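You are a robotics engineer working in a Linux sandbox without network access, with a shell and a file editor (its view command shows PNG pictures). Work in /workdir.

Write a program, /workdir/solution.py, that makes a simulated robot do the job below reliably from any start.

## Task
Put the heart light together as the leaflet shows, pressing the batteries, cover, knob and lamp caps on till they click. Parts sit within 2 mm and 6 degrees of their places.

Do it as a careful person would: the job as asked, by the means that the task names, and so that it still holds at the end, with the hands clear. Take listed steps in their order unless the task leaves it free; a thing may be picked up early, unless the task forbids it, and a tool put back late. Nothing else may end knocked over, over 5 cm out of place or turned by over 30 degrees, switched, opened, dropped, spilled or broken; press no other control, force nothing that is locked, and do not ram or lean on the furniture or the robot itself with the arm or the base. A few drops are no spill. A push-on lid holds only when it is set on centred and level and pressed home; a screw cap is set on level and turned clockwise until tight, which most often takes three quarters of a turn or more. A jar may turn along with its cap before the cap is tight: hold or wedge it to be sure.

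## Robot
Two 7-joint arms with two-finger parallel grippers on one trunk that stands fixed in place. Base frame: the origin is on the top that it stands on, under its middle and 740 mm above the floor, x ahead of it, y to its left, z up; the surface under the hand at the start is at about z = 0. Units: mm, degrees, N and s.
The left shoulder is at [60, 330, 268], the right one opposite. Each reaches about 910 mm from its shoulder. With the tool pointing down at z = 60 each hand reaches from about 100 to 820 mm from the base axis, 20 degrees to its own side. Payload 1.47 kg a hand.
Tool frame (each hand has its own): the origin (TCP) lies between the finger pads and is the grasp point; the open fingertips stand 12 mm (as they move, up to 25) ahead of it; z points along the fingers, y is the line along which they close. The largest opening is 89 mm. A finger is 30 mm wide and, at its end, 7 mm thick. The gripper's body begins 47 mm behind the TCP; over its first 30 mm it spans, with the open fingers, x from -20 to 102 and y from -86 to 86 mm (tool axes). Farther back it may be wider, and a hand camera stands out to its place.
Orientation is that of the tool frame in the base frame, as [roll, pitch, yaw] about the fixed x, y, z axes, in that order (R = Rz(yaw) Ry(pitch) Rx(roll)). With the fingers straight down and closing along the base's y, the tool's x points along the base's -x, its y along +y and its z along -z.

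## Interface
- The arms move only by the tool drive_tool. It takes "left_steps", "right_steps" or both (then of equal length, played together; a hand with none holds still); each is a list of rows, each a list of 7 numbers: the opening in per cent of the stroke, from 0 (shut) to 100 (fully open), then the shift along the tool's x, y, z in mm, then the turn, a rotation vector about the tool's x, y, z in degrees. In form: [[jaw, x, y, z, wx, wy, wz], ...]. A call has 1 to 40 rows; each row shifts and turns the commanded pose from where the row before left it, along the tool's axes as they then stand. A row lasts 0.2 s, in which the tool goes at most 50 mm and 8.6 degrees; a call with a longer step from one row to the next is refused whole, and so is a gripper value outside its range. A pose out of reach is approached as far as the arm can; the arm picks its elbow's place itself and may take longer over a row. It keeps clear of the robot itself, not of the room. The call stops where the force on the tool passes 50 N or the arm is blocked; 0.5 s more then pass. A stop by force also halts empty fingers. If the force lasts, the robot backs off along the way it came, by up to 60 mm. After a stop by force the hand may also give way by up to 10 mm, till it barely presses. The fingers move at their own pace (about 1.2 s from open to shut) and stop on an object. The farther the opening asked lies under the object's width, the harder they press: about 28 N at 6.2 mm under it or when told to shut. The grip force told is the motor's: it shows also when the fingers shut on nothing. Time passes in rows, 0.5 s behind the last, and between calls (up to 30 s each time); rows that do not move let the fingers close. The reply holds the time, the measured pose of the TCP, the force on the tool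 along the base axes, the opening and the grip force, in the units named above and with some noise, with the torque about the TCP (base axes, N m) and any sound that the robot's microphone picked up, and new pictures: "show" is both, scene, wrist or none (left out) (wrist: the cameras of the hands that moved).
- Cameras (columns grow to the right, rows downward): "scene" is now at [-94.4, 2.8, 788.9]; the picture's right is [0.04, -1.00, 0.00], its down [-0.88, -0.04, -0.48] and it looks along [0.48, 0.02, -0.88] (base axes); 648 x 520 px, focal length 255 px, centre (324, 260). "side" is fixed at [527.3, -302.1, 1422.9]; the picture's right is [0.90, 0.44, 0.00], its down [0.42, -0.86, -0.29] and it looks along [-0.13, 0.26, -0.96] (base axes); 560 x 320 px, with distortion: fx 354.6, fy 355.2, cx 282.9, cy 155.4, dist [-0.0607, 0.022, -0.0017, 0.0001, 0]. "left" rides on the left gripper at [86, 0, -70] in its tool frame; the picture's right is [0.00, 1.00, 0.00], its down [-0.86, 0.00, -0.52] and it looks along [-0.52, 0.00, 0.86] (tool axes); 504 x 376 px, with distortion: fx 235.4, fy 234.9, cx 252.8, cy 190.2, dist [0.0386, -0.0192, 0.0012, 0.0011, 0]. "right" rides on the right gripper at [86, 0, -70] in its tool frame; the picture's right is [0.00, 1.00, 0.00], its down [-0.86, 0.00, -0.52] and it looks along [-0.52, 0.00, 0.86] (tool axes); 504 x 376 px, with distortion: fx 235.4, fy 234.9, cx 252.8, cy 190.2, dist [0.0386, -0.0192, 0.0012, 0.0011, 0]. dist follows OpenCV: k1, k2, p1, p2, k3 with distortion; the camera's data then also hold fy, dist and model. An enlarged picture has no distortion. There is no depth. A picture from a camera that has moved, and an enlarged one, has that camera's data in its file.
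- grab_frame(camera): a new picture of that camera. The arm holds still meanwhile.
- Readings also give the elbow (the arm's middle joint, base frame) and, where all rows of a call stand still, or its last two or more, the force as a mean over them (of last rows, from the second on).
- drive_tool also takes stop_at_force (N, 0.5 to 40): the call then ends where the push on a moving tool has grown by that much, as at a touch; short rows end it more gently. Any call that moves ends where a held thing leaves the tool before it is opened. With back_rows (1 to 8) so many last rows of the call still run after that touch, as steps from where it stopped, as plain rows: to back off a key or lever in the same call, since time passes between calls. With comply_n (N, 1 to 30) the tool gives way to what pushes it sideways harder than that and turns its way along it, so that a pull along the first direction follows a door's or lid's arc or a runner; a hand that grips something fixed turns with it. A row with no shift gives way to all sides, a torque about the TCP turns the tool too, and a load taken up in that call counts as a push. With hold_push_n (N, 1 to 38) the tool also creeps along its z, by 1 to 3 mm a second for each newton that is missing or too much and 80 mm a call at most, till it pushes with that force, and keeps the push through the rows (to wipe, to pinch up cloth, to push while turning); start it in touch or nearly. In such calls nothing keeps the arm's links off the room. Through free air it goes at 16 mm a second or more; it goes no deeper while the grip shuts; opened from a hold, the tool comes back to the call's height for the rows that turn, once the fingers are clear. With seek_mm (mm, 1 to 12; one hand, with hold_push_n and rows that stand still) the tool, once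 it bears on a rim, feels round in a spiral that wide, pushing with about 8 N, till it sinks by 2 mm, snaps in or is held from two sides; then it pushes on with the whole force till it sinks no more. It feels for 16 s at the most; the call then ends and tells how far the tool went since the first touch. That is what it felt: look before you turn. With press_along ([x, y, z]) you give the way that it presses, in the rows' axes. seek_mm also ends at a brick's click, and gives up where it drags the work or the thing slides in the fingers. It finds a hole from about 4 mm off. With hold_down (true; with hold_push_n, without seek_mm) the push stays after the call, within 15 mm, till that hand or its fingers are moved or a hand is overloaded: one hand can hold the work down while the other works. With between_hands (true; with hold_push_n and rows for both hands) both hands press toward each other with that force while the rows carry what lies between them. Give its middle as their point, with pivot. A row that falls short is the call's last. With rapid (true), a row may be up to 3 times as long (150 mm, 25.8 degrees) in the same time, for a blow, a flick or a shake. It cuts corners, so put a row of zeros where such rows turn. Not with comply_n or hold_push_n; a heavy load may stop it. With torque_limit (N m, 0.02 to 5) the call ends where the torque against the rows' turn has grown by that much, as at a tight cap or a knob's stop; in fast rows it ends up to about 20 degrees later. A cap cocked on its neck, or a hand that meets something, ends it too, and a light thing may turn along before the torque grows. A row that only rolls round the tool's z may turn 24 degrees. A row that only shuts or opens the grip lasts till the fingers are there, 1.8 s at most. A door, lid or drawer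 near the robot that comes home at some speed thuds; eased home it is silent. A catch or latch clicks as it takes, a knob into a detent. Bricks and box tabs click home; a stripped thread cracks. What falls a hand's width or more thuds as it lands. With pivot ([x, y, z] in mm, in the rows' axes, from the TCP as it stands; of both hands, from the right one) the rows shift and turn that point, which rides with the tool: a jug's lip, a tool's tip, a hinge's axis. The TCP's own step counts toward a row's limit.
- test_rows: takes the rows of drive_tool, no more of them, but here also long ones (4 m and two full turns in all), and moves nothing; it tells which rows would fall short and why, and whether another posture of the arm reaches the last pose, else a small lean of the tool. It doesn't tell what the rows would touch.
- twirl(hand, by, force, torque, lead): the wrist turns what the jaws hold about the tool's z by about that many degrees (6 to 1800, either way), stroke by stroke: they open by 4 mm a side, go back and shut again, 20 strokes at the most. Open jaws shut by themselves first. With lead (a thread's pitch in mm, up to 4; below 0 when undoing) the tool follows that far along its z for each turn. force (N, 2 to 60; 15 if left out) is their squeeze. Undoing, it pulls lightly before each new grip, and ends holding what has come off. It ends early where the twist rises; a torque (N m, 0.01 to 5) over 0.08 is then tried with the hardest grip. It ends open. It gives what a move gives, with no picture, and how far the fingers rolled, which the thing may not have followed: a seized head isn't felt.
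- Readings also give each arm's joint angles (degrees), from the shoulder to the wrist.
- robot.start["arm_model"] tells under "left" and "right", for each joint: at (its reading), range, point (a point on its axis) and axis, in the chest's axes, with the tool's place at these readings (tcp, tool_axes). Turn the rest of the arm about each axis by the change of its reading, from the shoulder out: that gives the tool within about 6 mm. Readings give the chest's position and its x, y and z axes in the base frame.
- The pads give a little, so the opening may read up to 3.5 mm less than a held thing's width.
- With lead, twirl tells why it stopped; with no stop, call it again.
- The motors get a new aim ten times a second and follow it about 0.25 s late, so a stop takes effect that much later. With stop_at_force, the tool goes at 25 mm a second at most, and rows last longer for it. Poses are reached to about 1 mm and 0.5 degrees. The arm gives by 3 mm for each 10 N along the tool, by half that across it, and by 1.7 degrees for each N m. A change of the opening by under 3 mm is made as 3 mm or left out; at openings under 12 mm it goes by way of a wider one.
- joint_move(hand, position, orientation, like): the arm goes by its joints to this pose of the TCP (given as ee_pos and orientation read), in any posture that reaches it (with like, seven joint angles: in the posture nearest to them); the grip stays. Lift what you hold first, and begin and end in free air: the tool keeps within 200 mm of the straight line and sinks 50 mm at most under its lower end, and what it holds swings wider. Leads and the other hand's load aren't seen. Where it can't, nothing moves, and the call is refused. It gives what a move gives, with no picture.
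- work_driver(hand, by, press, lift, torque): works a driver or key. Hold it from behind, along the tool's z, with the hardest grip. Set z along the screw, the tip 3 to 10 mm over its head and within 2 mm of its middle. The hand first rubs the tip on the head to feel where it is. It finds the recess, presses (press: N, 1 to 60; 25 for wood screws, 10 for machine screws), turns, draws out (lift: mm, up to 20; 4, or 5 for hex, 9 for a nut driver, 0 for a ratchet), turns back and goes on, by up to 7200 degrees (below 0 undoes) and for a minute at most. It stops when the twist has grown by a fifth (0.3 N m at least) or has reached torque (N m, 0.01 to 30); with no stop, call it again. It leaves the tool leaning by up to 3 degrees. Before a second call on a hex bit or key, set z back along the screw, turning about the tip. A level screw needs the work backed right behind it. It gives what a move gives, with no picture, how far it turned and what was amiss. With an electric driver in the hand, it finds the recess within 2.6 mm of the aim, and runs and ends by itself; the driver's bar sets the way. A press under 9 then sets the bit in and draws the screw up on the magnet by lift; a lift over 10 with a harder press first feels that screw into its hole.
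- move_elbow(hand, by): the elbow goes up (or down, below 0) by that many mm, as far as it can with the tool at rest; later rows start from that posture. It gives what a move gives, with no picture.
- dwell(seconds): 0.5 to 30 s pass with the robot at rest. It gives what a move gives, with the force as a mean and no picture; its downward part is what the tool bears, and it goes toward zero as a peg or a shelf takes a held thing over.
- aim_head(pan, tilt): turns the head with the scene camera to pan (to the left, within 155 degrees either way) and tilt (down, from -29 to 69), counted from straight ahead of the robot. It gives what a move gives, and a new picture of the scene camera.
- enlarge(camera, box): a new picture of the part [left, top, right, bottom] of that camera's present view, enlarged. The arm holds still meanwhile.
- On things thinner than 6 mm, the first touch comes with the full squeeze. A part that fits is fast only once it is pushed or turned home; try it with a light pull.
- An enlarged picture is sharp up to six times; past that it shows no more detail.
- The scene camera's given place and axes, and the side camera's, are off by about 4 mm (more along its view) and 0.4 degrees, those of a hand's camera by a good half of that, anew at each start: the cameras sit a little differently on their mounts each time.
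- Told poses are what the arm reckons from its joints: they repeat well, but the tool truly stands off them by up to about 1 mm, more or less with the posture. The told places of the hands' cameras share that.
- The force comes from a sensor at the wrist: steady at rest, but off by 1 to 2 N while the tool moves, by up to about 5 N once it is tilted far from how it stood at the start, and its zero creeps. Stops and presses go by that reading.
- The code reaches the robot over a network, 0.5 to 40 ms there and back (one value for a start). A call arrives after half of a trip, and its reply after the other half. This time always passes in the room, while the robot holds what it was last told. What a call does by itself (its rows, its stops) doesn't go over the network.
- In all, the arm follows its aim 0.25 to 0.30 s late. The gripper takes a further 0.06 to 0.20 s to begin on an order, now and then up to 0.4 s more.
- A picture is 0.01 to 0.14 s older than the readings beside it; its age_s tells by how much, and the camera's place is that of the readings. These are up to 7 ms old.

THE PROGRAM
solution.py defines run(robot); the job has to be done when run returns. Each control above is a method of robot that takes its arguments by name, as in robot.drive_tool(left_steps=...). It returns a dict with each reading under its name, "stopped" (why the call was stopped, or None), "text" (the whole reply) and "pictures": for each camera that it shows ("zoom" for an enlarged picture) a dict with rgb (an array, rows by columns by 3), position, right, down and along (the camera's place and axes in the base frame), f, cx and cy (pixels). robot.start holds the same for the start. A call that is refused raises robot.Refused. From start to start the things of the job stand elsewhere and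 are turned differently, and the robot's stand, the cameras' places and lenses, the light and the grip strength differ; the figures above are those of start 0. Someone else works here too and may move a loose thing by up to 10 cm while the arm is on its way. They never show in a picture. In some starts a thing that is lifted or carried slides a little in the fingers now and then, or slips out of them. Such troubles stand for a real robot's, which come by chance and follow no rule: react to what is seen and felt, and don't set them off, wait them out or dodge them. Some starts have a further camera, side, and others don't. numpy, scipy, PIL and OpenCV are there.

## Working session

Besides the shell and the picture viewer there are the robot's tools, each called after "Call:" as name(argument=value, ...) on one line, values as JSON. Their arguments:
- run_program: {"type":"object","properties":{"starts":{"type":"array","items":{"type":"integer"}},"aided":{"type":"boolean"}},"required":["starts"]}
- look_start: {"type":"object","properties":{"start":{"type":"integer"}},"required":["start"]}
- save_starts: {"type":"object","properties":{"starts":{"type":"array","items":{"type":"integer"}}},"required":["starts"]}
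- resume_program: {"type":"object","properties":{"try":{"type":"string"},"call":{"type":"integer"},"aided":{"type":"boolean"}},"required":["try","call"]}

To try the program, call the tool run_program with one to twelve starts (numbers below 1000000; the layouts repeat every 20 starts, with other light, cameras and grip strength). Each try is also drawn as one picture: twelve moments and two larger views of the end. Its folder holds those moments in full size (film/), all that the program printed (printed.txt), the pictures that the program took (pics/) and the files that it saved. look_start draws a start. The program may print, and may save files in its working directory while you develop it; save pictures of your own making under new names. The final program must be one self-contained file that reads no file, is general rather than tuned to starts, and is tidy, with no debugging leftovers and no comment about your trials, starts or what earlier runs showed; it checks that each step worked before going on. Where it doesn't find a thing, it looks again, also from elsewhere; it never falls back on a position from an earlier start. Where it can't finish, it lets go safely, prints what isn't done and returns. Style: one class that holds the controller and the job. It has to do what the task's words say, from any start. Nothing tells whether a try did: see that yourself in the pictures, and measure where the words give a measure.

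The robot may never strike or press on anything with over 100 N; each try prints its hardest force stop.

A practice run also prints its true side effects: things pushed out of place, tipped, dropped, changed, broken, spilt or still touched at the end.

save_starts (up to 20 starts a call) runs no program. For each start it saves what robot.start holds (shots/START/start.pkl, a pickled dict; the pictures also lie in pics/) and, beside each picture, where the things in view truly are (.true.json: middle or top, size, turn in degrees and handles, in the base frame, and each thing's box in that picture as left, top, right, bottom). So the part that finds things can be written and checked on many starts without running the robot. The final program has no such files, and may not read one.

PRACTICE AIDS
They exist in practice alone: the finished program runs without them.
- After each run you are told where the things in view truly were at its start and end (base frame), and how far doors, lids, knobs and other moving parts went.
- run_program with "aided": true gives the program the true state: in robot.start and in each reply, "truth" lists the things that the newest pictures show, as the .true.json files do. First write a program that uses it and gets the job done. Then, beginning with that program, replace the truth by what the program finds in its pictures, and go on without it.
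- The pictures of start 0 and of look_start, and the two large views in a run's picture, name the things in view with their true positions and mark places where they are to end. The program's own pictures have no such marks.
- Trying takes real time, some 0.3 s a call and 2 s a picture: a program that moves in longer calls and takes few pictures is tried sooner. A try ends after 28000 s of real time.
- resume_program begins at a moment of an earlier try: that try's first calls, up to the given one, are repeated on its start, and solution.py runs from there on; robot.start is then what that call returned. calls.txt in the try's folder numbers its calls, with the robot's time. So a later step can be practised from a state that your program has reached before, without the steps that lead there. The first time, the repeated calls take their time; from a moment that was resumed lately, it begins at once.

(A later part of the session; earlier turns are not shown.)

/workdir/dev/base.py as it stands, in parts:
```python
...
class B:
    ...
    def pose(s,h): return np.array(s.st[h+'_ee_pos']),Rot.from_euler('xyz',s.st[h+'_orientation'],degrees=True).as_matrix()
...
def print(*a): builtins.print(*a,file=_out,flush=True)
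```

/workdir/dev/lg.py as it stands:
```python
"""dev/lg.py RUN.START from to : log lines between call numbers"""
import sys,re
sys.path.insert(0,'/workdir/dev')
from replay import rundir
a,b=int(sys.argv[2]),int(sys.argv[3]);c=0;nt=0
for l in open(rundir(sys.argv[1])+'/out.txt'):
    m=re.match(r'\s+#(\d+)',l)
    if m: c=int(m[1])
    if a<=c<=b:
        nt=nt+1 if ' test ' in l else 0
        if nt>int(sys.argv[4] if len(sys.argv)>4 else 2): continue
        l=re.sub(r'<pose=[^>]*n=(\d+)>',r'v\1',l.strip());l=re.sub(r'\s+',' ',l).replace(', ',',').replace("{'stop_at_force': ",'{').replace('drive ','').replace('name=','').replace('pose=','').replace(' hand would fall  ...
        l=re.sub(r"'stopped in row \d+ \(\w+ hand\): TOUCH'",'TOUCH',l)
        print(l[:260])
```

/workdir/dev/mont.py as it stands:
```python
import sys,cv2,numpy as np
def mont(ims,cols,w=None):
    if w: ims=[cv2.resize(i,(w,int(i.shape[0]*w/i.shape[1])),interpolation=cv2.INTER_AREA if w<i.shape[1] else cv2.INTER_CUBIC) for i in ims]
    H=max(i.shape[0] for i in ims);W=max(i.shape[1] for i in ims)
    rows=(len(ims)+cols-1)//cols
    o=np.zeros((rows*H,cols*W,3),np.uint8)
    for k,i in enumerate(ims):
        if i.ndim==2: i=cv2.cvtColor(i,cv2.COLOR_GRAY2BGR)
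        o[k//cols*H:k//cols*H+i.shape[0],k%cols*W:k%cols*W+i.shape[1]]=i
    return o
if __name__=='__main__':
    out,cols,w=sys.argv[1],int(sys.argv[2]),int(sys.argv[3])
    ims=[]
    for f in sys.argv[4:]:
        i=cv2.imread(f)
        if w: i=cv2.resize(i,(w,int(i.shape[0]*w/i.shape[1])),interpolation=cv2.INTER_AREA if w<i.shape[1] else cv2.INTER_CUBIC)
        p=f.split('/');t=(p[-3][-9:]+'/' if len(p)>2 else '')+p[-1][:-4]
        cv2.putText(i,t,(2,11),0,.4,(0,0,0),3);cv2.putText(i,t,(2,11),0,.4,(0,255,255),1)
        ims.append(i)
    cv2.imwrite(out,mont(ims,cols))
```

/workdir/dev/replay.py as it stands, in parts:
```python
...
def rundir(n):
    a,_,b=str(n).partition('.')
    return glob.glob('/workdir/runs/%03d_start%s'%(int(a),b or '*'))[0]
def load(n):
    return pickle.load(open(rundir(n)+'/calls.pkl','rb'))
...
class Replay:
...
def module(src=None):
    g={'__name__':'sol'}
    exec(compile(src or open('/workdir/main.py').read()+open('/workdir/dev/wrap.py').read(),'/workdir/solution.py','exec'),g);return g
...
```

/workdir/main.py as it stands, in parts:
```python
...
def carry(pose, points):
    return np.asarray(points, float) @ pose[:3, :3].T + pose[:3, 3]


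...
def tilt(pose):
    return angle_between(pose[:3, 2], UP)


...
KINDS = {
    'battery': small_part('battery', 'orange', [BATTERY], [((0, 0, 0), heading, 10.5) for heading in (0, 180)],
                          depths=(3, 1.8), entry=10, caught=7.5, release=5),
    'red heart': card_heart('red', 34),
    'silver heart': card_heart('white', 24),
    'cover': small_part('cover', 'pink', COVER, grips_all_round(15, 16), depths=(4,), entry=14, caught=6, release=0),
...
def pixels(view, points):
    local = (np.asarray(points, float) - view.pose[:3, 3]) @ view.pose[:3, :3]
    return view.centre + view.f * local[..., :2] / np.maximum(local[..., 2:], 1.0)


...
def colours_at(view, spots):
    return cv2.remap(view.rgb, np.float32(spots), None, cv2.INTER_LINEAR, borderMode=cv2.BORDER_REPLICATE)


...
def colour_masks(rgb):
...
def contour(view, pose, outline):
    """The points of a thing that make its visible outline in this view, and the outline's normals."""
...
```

View /workdir/v/a.png

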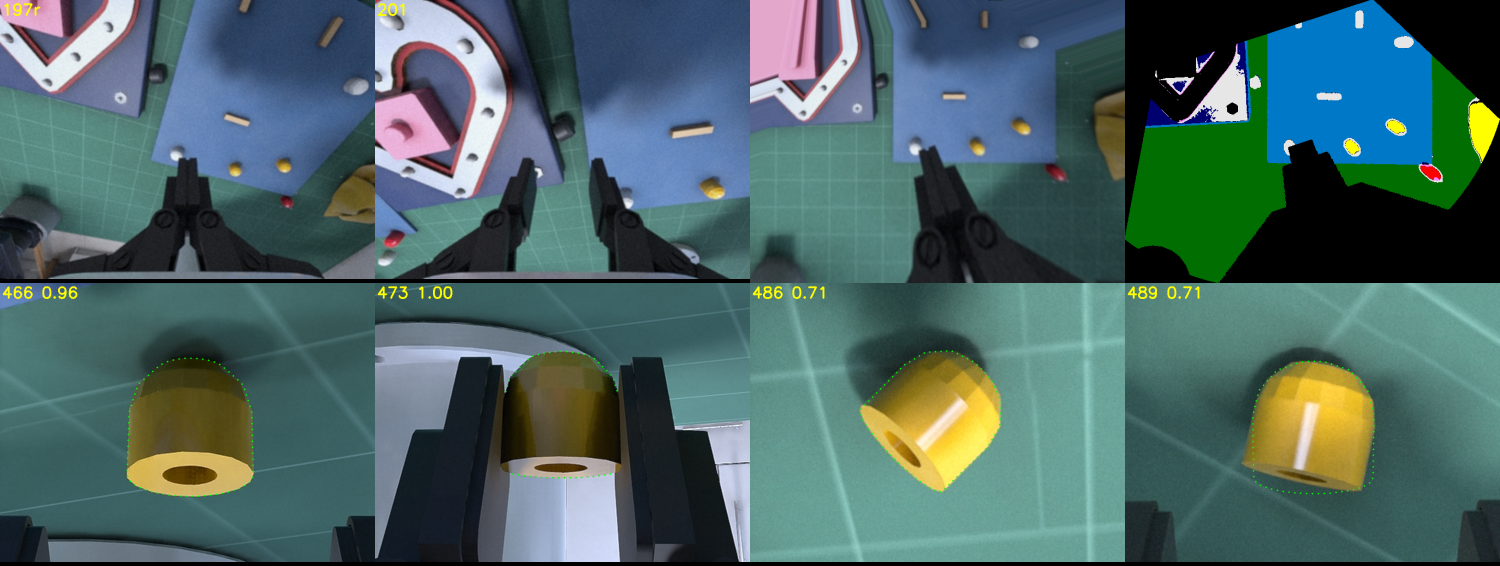

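```bash
cd /workdir
python3 dev/lg.py 12.0 88 110 1| grep -v "^loose\|take_stock\|^board"| cut -c1-200; echo; python3 dev/lg.py 12.8 118 128 1| grep -v "^loose\|take_stock\|^board"| cut -c1-200;
```

```text
#89 133.2 l [410.3,223.7,77.8] [-180.0,0.1,-41.8] F [-0.1,0.0,0.3] w 50.1 0.1 q [-107,6,123,149,-9,34,-17]
* measure_part <red heart [420.31 284.76 18.93] h-89.9 t0.3> [v87,v90] -> <[420.31 284.76 18.93] h-89.9 t0.3 score=0.90>
* choose_grasp <red heart [420.31 284.76 18.93] h-89.9 t0.3> [0,0,27] -> <tool=[410.47 223.75 37.09] h-41.9 t179.7 cost=-6.96 hand=left>
#92 134.4 l {6} [411.0,223.3,62.8] [-180.0,0.1,-41.8] F [-0.3,-0.1,0.5] w 50.1 0.0 q [-105,2,122,149,-3,31,-22]
#93 137.2 l {5} [410.5,223.7,37.3] [180.0,0.2,-42.2] F [-0.1,-0.1,0.2] w 50.1 0.2 q [-105,-6,124,150,11,26,-33]
#94 138.9 l [410.5,223.6,37.2] [180.0,0.2,-42.2] F [0.0,-0.2,1.0] w 33.9 18.3 q [-105,-6,124,150,11,26,-33]
#95 140.1 l [410.7,224.1,61.6] [179.9,0.2,-42.2] F [0.0,-0.1,-0.2] w 33.9 17.8 q [-103,1,119,149,-3,31,-23]
#96 140.8 l [410.7,223.9,69.6] [180.0,0.2,-42.2] F [-0.2,0.1,0.0] w 33.9 19.2 q [-103,4,119,149,-7,33,-19]
* pick <red heart [420.31 284.76 18.93] h-89.9 t0.3> [0,0,27] -> None
grip [-33.75 -51.89 18.39] z [ 0. 0. -1.] x [0.67 0.74 0. ]
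#98 143.6 l [390.6,-28.4,75.6] [179.8,0.0,-42.0] F [-0.2,0.0,0.1] w 33.9 18.4 q [-96,-20,142,123,18,42,-8]
* measure_board -> v99
* measure_held -> <[400.61 32.39 56.94] h-89.9 t0.3 score=0.96>
grip [-33.24 -51.94 18.48] z [-0. 0. -1.] x [ 0.67 0.74 -0. ]
* line_up [0,0,27] -> None
* set_in [0,0,27] -> False
* measure_held -> <[400.62 32.39 56.93] h-89.9 t0.3 score=0.96>
grip [-33.23 -51.94 18.49] z [-0. 0. -1.] x [ 0.67 0.74 -0. ]
#103 147.4 l [239.0,-38.6,70.1] [-179.7,-0.3,40.0] F [0.0,-0.1,0.2] w 33.9 18.6 q [-60,-8,125,140,11,35,95]
#104 149.6 l {5} [239.0,-38.8,35.0] [179.9,-0.1,39.9] F [-0.3,0.1,0.1] w 33.9 18.5 q [-65,-15,131,140,23,30,86]
#105 151.9 l {3} [239.1,-38.5,26.2] [179.9,0.0,39.9] F [-0.2,0.0,0.2] w 33.9 17.9 q [-66,-17,133,140,26,29,84]
#106 153.5 l [239.1,-38.6,26.2] [179.9,0.0,39.9] F [-0.1,0.1,0.3] w 42.3 0.0 q [-66,-17,133,140,26,29,84]
#107 154.6 l [238.8,-38.8,46.3] [179.9,0.0,39.9] F [-0.2,0.0,0.1] w 42.3 0.1 q [-62,-13,128,140,20,32,88]
* set_aside -> None
* find red heart [0,0,27] -> <red heart [180.31 -19.99 7.62] h-8.0 t0.2>
* choose_grasp <red heart [180.31 -19.99 7.62] h-8.0 t0.2> [0,0,27] -> <tool=[242.23 -35.78 26.26] h40.0 t179.8 cost=-2.96 hand=left>
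#110 157.5 l [242.4,-35.9,156.7] [-179.8,-0.1,-14.9] F [-0.1,0.0,0.3] w 50.4 0.1 q [-60,10,125,135,-11,50,57]
* measure_part <red heart [180.9 -20.37 5.61] h-7.9 t0.1> [v112] -> <[180.9 -20.37 5.61] h-7.9 t0.1 score=0.97>
* choose_grasp <red heart [180.9 -20.37 5.61] h-7.9 t0.1> [0,0,27] -> <tool=[242.89 -36.05 26.59] h40.1 t179.9 cost=7.03 hand=left>

#119 175.3 l [411.4,246.2,79.4] [179.2,-0.3,-138.0] F [-0.1,0.3,0.2] w 49.9 0.0 q [28,-4,-15,149,-2,35,-122]
* measure_part <red heart [419.79 185.01 19.13] h-90.0 t0.1> [v117,v120] -> <[419.79 185.01 19.13] h-90.0 t0.1 score=0.85>
* choose_grasp <red heart [419.79 185.01 19.13] h-90.0 t0.1> [0,0,27] -> <tool=[409.79 245.88 37.65] h-138.0 t179.9 cost=-6.95 hand=left>
#122 176.8 l {6} [409.6,246.0,63.6] [179.5,0.1,-137.9] F [-0.1,0.2,0.1] w 49.9 0.1 q [28,-2,-15,150,-1,31,-122]
#123 179.5 l {5} [410.2,246.5,36.9] [-179.7,0.0,-137.9] F [-0.2,0.2,0.2] w 49.9 0.1 q [28,2,-14,151,1,25,-125]
#124 181.2 l [410.1,246.4,36.9] [-179.7,0.1,-138.0] F [-0.3,0.5,0.9] w 34.0 18.5 q [28,2,-14,151,1,25,-125]
#125 182.3 l [409.5,246.2,62.3] [-179.7,0.1,-137.9] F [0.0,0.2,-0.3] w 34.0 17.8 q [28,-2,-14,151,-1,30,-123]
#126 183.1 l [409.6,246.3,70.2] [-179.8,0.1,-138.0] F [-0.1,0.2,-0.1] w 34.0 18.0 q [28,-3,-14,151,-1,32,-123]
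* pick <red heart [419.79 185.01 19.13] h-90.0 t0.1> [0,0,27] -> None
grip [ 33.91 -52.01 17.99] z [-0. -0.01 -1. ] x [ 0.67 -0.74 0. ]
#128 185.9 l [371.7,0.4,75.7] [-179.8,0.0,-138.0] F [-0.1,0.2,-0.1] w 34.0 18.6 q [43,10,3,131,-1,37,-90]
* measure_board -> v129
* measure_held -> <[382.11 -60.62 57.81] h-90.1 t0.2 score=0.93>
grip [ 33.09 -52.25 18.08] z [-0. -0.01 -1. ] x [ 0.67 -0.74 0. ]
* line_up [0,0,27] -> None
* set_in [0,0,27] -> False
* measure_held -> <[382.14 -60.59 57.76] h-90.1 t0.2 score=0.93>
grip [ 33.06 -52.25 18.12] z [-0. -0.01 -1. ] x [ 0.67 -0.74 0. ]
```

```bash
cd /workdir; python3 dev/lg.py 12.3 186 197 1| grep -v "^loose\|take_stock\|^board"| cut -c1-170; echo; python3 dev/lg.py 12.8 155 161 1| grep -v "^loose\|take_stock\|^board"| cut -c1-170; cat > dev/scores.py <<'EOF'
"""scores of measure_part, split by whether the truth has such a part there"""
import sys,re,glob,numpy as np
sys.path.insert(0,'/workdir/dev')
from replay import *
T={};F={}
for n in sys.argv[1:]:
  for d in sorted(glob.glob('/workdir/runs/%03d_*'%int(n))):
    for l in open(d+'/out.txt'):
        m=re.match(r' \* measure_part <name=(.*?) pose=\[([^\]]*)\] h\S+ t([\d.]+).*n=(\d+)>.*score=([\d.]+)',l)
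        if m:
            T.setdefault(m[1],[]).append(float(m[5]))
            if float(m[5])<0.75: F.setdefault(m[1],[]).append('%s#%s:%s'%(d.split('start')[1],m[4],m[5]))
for k in T: print(k,len(T[k]),np.percentile(T[k],[10,50]),' '.join(F.get(k,[])))
EOF
python3 dev/scores.py 12
```

```text
#186 244.7 l [346.9,231.2,169.2] [-179.9,-0.2,15.0] F [0.0,0.1,-0.7] w 49.9 0.0 q [-132,32,152,153,-17,57,48]
* measure_part <red heart [359.88 290.12 19.34] h8.0 t0.2> [v188] -> <[359.88 290.12 19.34] h8.0 t0.2 score=0.96>
* choose_grasp <red heart [359.88 290.12 19.34] h8.0 t0.2> [0,0,27] -> <tool=[347.74 232.33 37.57] h-40.0 t179.8 cost=-2.38 hand=left>
#190 247.9 l [347.7,232.6,77.1] [-179.8,0.0,-40.0] F [-0.1,-0.1,-0.6] w 49.9 0.1 q [-119,21,134,160,-25,37,-2]
* measure_part <red heart [359.7 290.09 18.73] h8.0 t0.2> [v188,v191] -> <[359.7 290.09 18.73] h8.0 t0.2 score=0.92>
* choose_grasp <red heart [359.7 290.09 18.73] h8.0 t0.2> [0,0,27] -> <tool=[347.62 232.31 37.04] h-40.0 t179.8 cost=-2.44 hand=left>
#193 249.2 l {6} [347.1,232.3,62.8] [179.9,0.4,-40.4] F [0.1,-0.1,-0.5] w 49.9 0.0 q [-117,17,131,161,-24,33,-4]
#194 252.2 l {5} [348.2,232.1,38.5] [180.0,0.3,-40.0] F [-0.8,0.0,1.7] w 49.9 0.6 q [-112,10,127,161,-19,26,-7] [TOUCH]
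#195 254.0 l [349.0,231.5,40.4] [-179.9,0.3,-40.0] F [-0.1,0.0,4.1] w 30.7 1.9 q [-112,10,127,161,-19,26,-6]
#196 256.4 l [349.2,231.6,41.0] [-179.9,0.4,-40.0] F [-0.2,0.0,-0.7] w 50.4 0.1 q [-112,11,127,161,-20,27,-6]
! pick the fingers did not close on it
#197 257.7 l [347.8,232.7,68.4] [179.7,0.0,-40.0] F [-0.2,0.2,-1.0] w 50.4 0.1 q [-116,19,130,160,-25,35,-2]

#155 215.3 l {3} [220.7,-37.6,51.4] [-179.9,5.0,19.8] F [-0.2,0.2,0.5] w 34.0 18.4 q [47,6,17,142,5,31,79] [TOUCH]
#156 216.6 l [220.7,-37.6,51.4] [-179.9,4.9,20.0] F [-0.3,0.3,0.2] w 42.4 0.1 q [47,6,17,142,5,31,79]
#157 217.8 l [221.8,-36.7,71.9] [-179.9,4.9,20.0] F [-0.5,-0.3,0.1] w 42.4 0.0 q [47,3,17,142,6,35,78]
* set_aside -> None
* find red heart [0,0,27] -> <red heart [170.32 -0.33 36. ] h-28.4 t4.7>
* choose_grasp <red heart [170.32 -0.33 36. ] h-28.4 t4.7> [0,0,27] -> <tool=[220.54 -37.54 51.54] h19.7 t175.3 cost=-6.97 hand=left>
#160 220.6 l [231.0,-33.5,180.4] [176.1,2.8,-35.0] F [-0.1,0.2,0.3] w 50.4 0.1 q [47,-9,14,134,8,55,21]
! measure_part it is not where it was seen
! pick it is not where it was seen
battery 74 [0.88 0.95] 10#38:0.69
red heart 44 [0.81 0.87] 
silver heart 27 [0.79 0.92] 9#148:0.65
cover 19 [0.846 0.99 ] 2#212:0.74
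knob 27 [0.502 0.89 ] 9#202:0.57 9#211:0.57 9#266:0.49 9#287:0.53 9#299:0.45 9#304:0.45 9#347:0.51 9#376:0.64
red cap 46 [0.845 0.96 ] 
white cap 94 [0.78 0.96] 2#354:0.71 2#358:0.63 5#331:0.73 7#510:0.43 8#395:0.67 8#431:0.68
yellow cap 60 [0.879 0.96 ] 10#489:0.71
```

```bash
cd /workdir && python3 dev/show.py 12.9 202 266 299 376 12.2 358 212 12.8 431 12.7 510 354 12.5 161 201 12.6 29
```

```text
(no output)
```

View /workdir/v/a.png

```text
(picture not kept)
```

```bash
cd /workdir
grep -h "leaflet" runs/012_start*/out.txt runs/010_start1/out.txt | tr -s ' ' | tr '\n' ' '; echo; ls -d runs/012_start* | tr '\n' ' '; echo; grep -h -A1 "measure_board" runs/012_start*/out.txt | grep -o "score [0-9.]*" | sort | awk '{print $2}' | awk 'NR<12||NR%30==0' | tr '\n' ' '
cat > dev/mkset.py <<'EOF'
"""dev/mkset.py RUN : saves all measure_part calls (inputs, results) of a run to dev/sets/"""
import sys,glob,pickle,os,io,contextlib,copy,numpy as np
sys.path.insert(0,'/workdir/dev')
from replay import *
from multiprocessing import Pool
def one(run):
    g=module(open(rundir(run)+'/solution.py').read());H=g['HeartLight'];m0=H.measure_part;out=[]
    def mp(self,part,views):
        e=dict(run=run,name=part.name,guess=part.pose.copy(),views=[dict(vars(v),rgb=np.uint8(v.rgb)) for v in views],pose=None,score=0)
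        e['ground']=float(self.ground[g['map_cells'](g['carry'](part.pose,g['lattice']((-12,0,12),(-12,0,12),(0,))))].min())
        out.append(e);r=m0(self,part,views);e.update(pose=part.pose.copy(),score=r.score);return r
    H.measure_part=mp
    with contextlib.redirect_stdout(io.StringIO()):
        try: g['run'](Replay(run))
        except End as e: pass
    pickle.dump(out,open('/workdir/dev/sets/%s.pkl'%run,'wb'));return len(out)
if __name__=='__main__':
    os.makedirs('/workdir/dev/sets',exist_ok=True)
    runs=['%s.%s'%(sys.argv[1],d.split('start')[1]) for d in glob.glob('/workdir/runs/%03d_*'%int(sys.argv[1]))]
    print(Pool(4).map(one,runs))
EOF
nproc; time OMP_NUM_THREADS=1 python3 dev/mkset.py 12
```

```text
 leaflet [567. 138. 0.] h2.0 t0.0  leaflet [570. 48. 0.] h2.0 t0.0  leaflet [552. -69. 0.] h0.0 t0.0  leaflet [ 507. -138. 0.] h0.0 t0.0  leaflet [474. -63. 0.] h2.0 t0.0  leaflet [495. 18. 0.] h0.0 t0.0  leaflet [ 558. -114. 0.] h0.0 t0.0  leaflet [ 573. -114. 0.] h0.0 t0.0  leaflet [504. -18. 0.] h2.0 t0.0  leaflet [ 570. -114. 0.] h0.0 t0.0  leaflet [564. -69. 0.] h0.0 t0.0  leaflet [555. -63. 0.] h0.0 t0.0  leaflet [567. -12. 0.] h2.0 t0.0 
runs/012_start0 runs/012_start10 runs/012_start11 runs/012_start14 runs/012_start2 runs/012_start3 runs/012_start4 runs/012_start5 runs/012_start6 runs/012_start7 runs/012_start8 runs/012_start9 
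0.66 0.68 0.69 0.71 0.71 0.72 0.73 0.76 0.76 0.76 0.76 0.84 0.87 0.91 0.95 2
[48, 4, 53, 37, 38, 30, 3, 66, 4, 53, 42, 51]
real	4m14.466s
user	7m48.551s
sys	0m11.741s
```

```bash
cd /workdir; cat > dev/sets.py <<'EOF'
import sys,glob,pickle,numpy as np
sys.path.insert(0,'/workdir')
from main import *
def entries(pat='*'):
    for f in sorted(glob.glob('/workdir/dev/sets/%s.pkl'%pat)):
        for e in pickle.load(open(f,'rb')):
            e['views']=[Record(**dict(v,rgb=np.float32(v['rgb']))) for v in e['views']]
            yield Record(**e)
EOF
cat > /tmp/c.py <<'EOF'
import sys;sys.path.insert(0,'/workdir/dev')
from sets import *
np.set_printoptions(precision=2,suppress=True,linewidth=200)
S={}
for e in entries():
    if e.pose is None or KINDS[e.name].form=='heart': continue
    v=e.views[-1];k=KINDS[e.name]
    pts=carry(e.pose,contour(v,e.pose,k.outline)[0]);sp=pixels(v,pts);c=pixels(v,e.pose[:3,3])
    ins=colours_at(v,c+(sp-c)*np.linspace(.3,.85,5)[:,None,None]);out=colours_at(v,c+(sp-c)*np.linspace(1.3,1.8,5)[:,None,None])
    m=colour_masks(ins);col='grey' if k.colour in('white','black') else k.colour
    row=[m[col].mean(),np.percentile(ins[...,0],75),np.percentile(ins[...,0],75)/np.percentile(out[...,1],75),np.percentile(ins[...,0],75)/np.percentile(v.rgb[...,1],75),np.median(ins[...,0]/ins[...,2])]
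    ok=e.score>0.66 or (e.run,v.n) in(('12.9',202),('12.9',211),('12.2',358))
    if ok: S.setdefault(e.name,[]).append(row+[e.pose[2,3]-k.foot-e.ground if tilt(e.pose)<3 and len(e.views)>1 else np.nan])
    else: print('false',e.run,v.n,e.name,np.array(row))
for n,r in S.items(): print(n,len(r));print(np.nanpercentile(np.array(r),[0,5,50,95,100],axis=0).T)
EOF
python3 /tmp/c.py
```

```text
false 12.7 510 white cap [  0.45 252.44   1.63   1.56   0.58]
false 12.9 266 knob [  0.46 234.21   1.51   1.48   0.7 ]
false 12.9 287 knob [  0.36 188.99   1.4    1.43   0.57]
false 12.9 299 knob [  0.55 253.24   1.42   1.42   1.1 ]
false 12.9 304 knob [  0.57 215.9    1.7    1.67   1.29]
false 12.9 347 knob [  0.36 205.53   1.4    1.42   0.57]
false 12.9 376 knob [  0.98 230.53   1.59   1.54   0.92]
battery 74
[[  0.76   0.82   0.98   1.     1.  ]
 [130.41 155.87 217.32 254.25 254.91]
 [  1.11   1.18   1.72   1.97   2.19]
 [  1.08   1.16   1.64   1.83   1.93]
 [  2.43   2.53   3.28   4.     4.18]
 [ -1.1   -1.     4.55   5.66   6.44]]
cover 19
[[  0.95   0.98   1.     1.     1.  ]
 [171.47 189.31 205.55 227.17 250.8 ]
 [  1.25   1.52   1.74   1.83   1.88]
 [  1.28   1.51   1.66   1.76   1.76]
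 [  1.08   1.14   1.18   1.26   1.26]
 [ -0.54  -0.13   5.59   6.22   6.22]]
knob 21
[[  0.65   0.69   0.79   0.86   0.87]
 [ 59.68  73.41 103.11 116.67 118.12]
 [  0.45   0.62   0.77   0.88   0.91]
 [  0.45   0.53   0.76   0.86   0.87]
 [  0.8    0.81   0.88   0.93   0.95]
 [ -1.04  -0.93  -0.51   2.88   5.28]]
red cap 46
[[  0.7    0.73   0.91   1.     1.  ]
 [119.5  128.74 177.11 223.68 232.76]
 [  0.85   0.94   1.41   1.87   1.9 ]
 [  0.85   0.99   1.4    1.83   1.86]
 [  2.05   2.23   2.62   3.07   3.25]
 [ -1.82  -1.38  -0.79   4.97   5.24]]
white cap 93
[[  0.79   0.88   0.99   1.     1.  ]
 [118.   127.93 187.88 245.06 254.73]
 [  0.92   1.02   1.56   1.95   2.03]
 [  0.9    0.99   1.48   1.86   1.93]
 [  0.77   0.82   0.89   0.97   0.98]
 [ -1.97  -1.37  -0.77   5.28   5.51]]
yellow cap 60
[[  0.84   0.88   0.96   1.     1.  ]
 [ 99.59 134.63 207.99 253.26 254.56]
 [  0.99   1.1    1.59   1.93   2.22]
 [  0.94   1.11   1.55   1.81   2.02]
 [  2.5    2.79   3.49   4.4    4.74]
 [ -1.72  -1.46  -0.82   5.29   5.52]]/tmp/c.py:11: RuntimeWarning: divide by zero encountered in divide
  row=[m[col].mean(),np.percentile(ins[...,0],75),np.percentile(ins[...,0],75)/np.percentile(out[...,1],75),np.percentile(ins[...,0],75)/np.percentile(v.rgb[...,1],75),np.median(ins[...,0]/ins[...,2])]
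```

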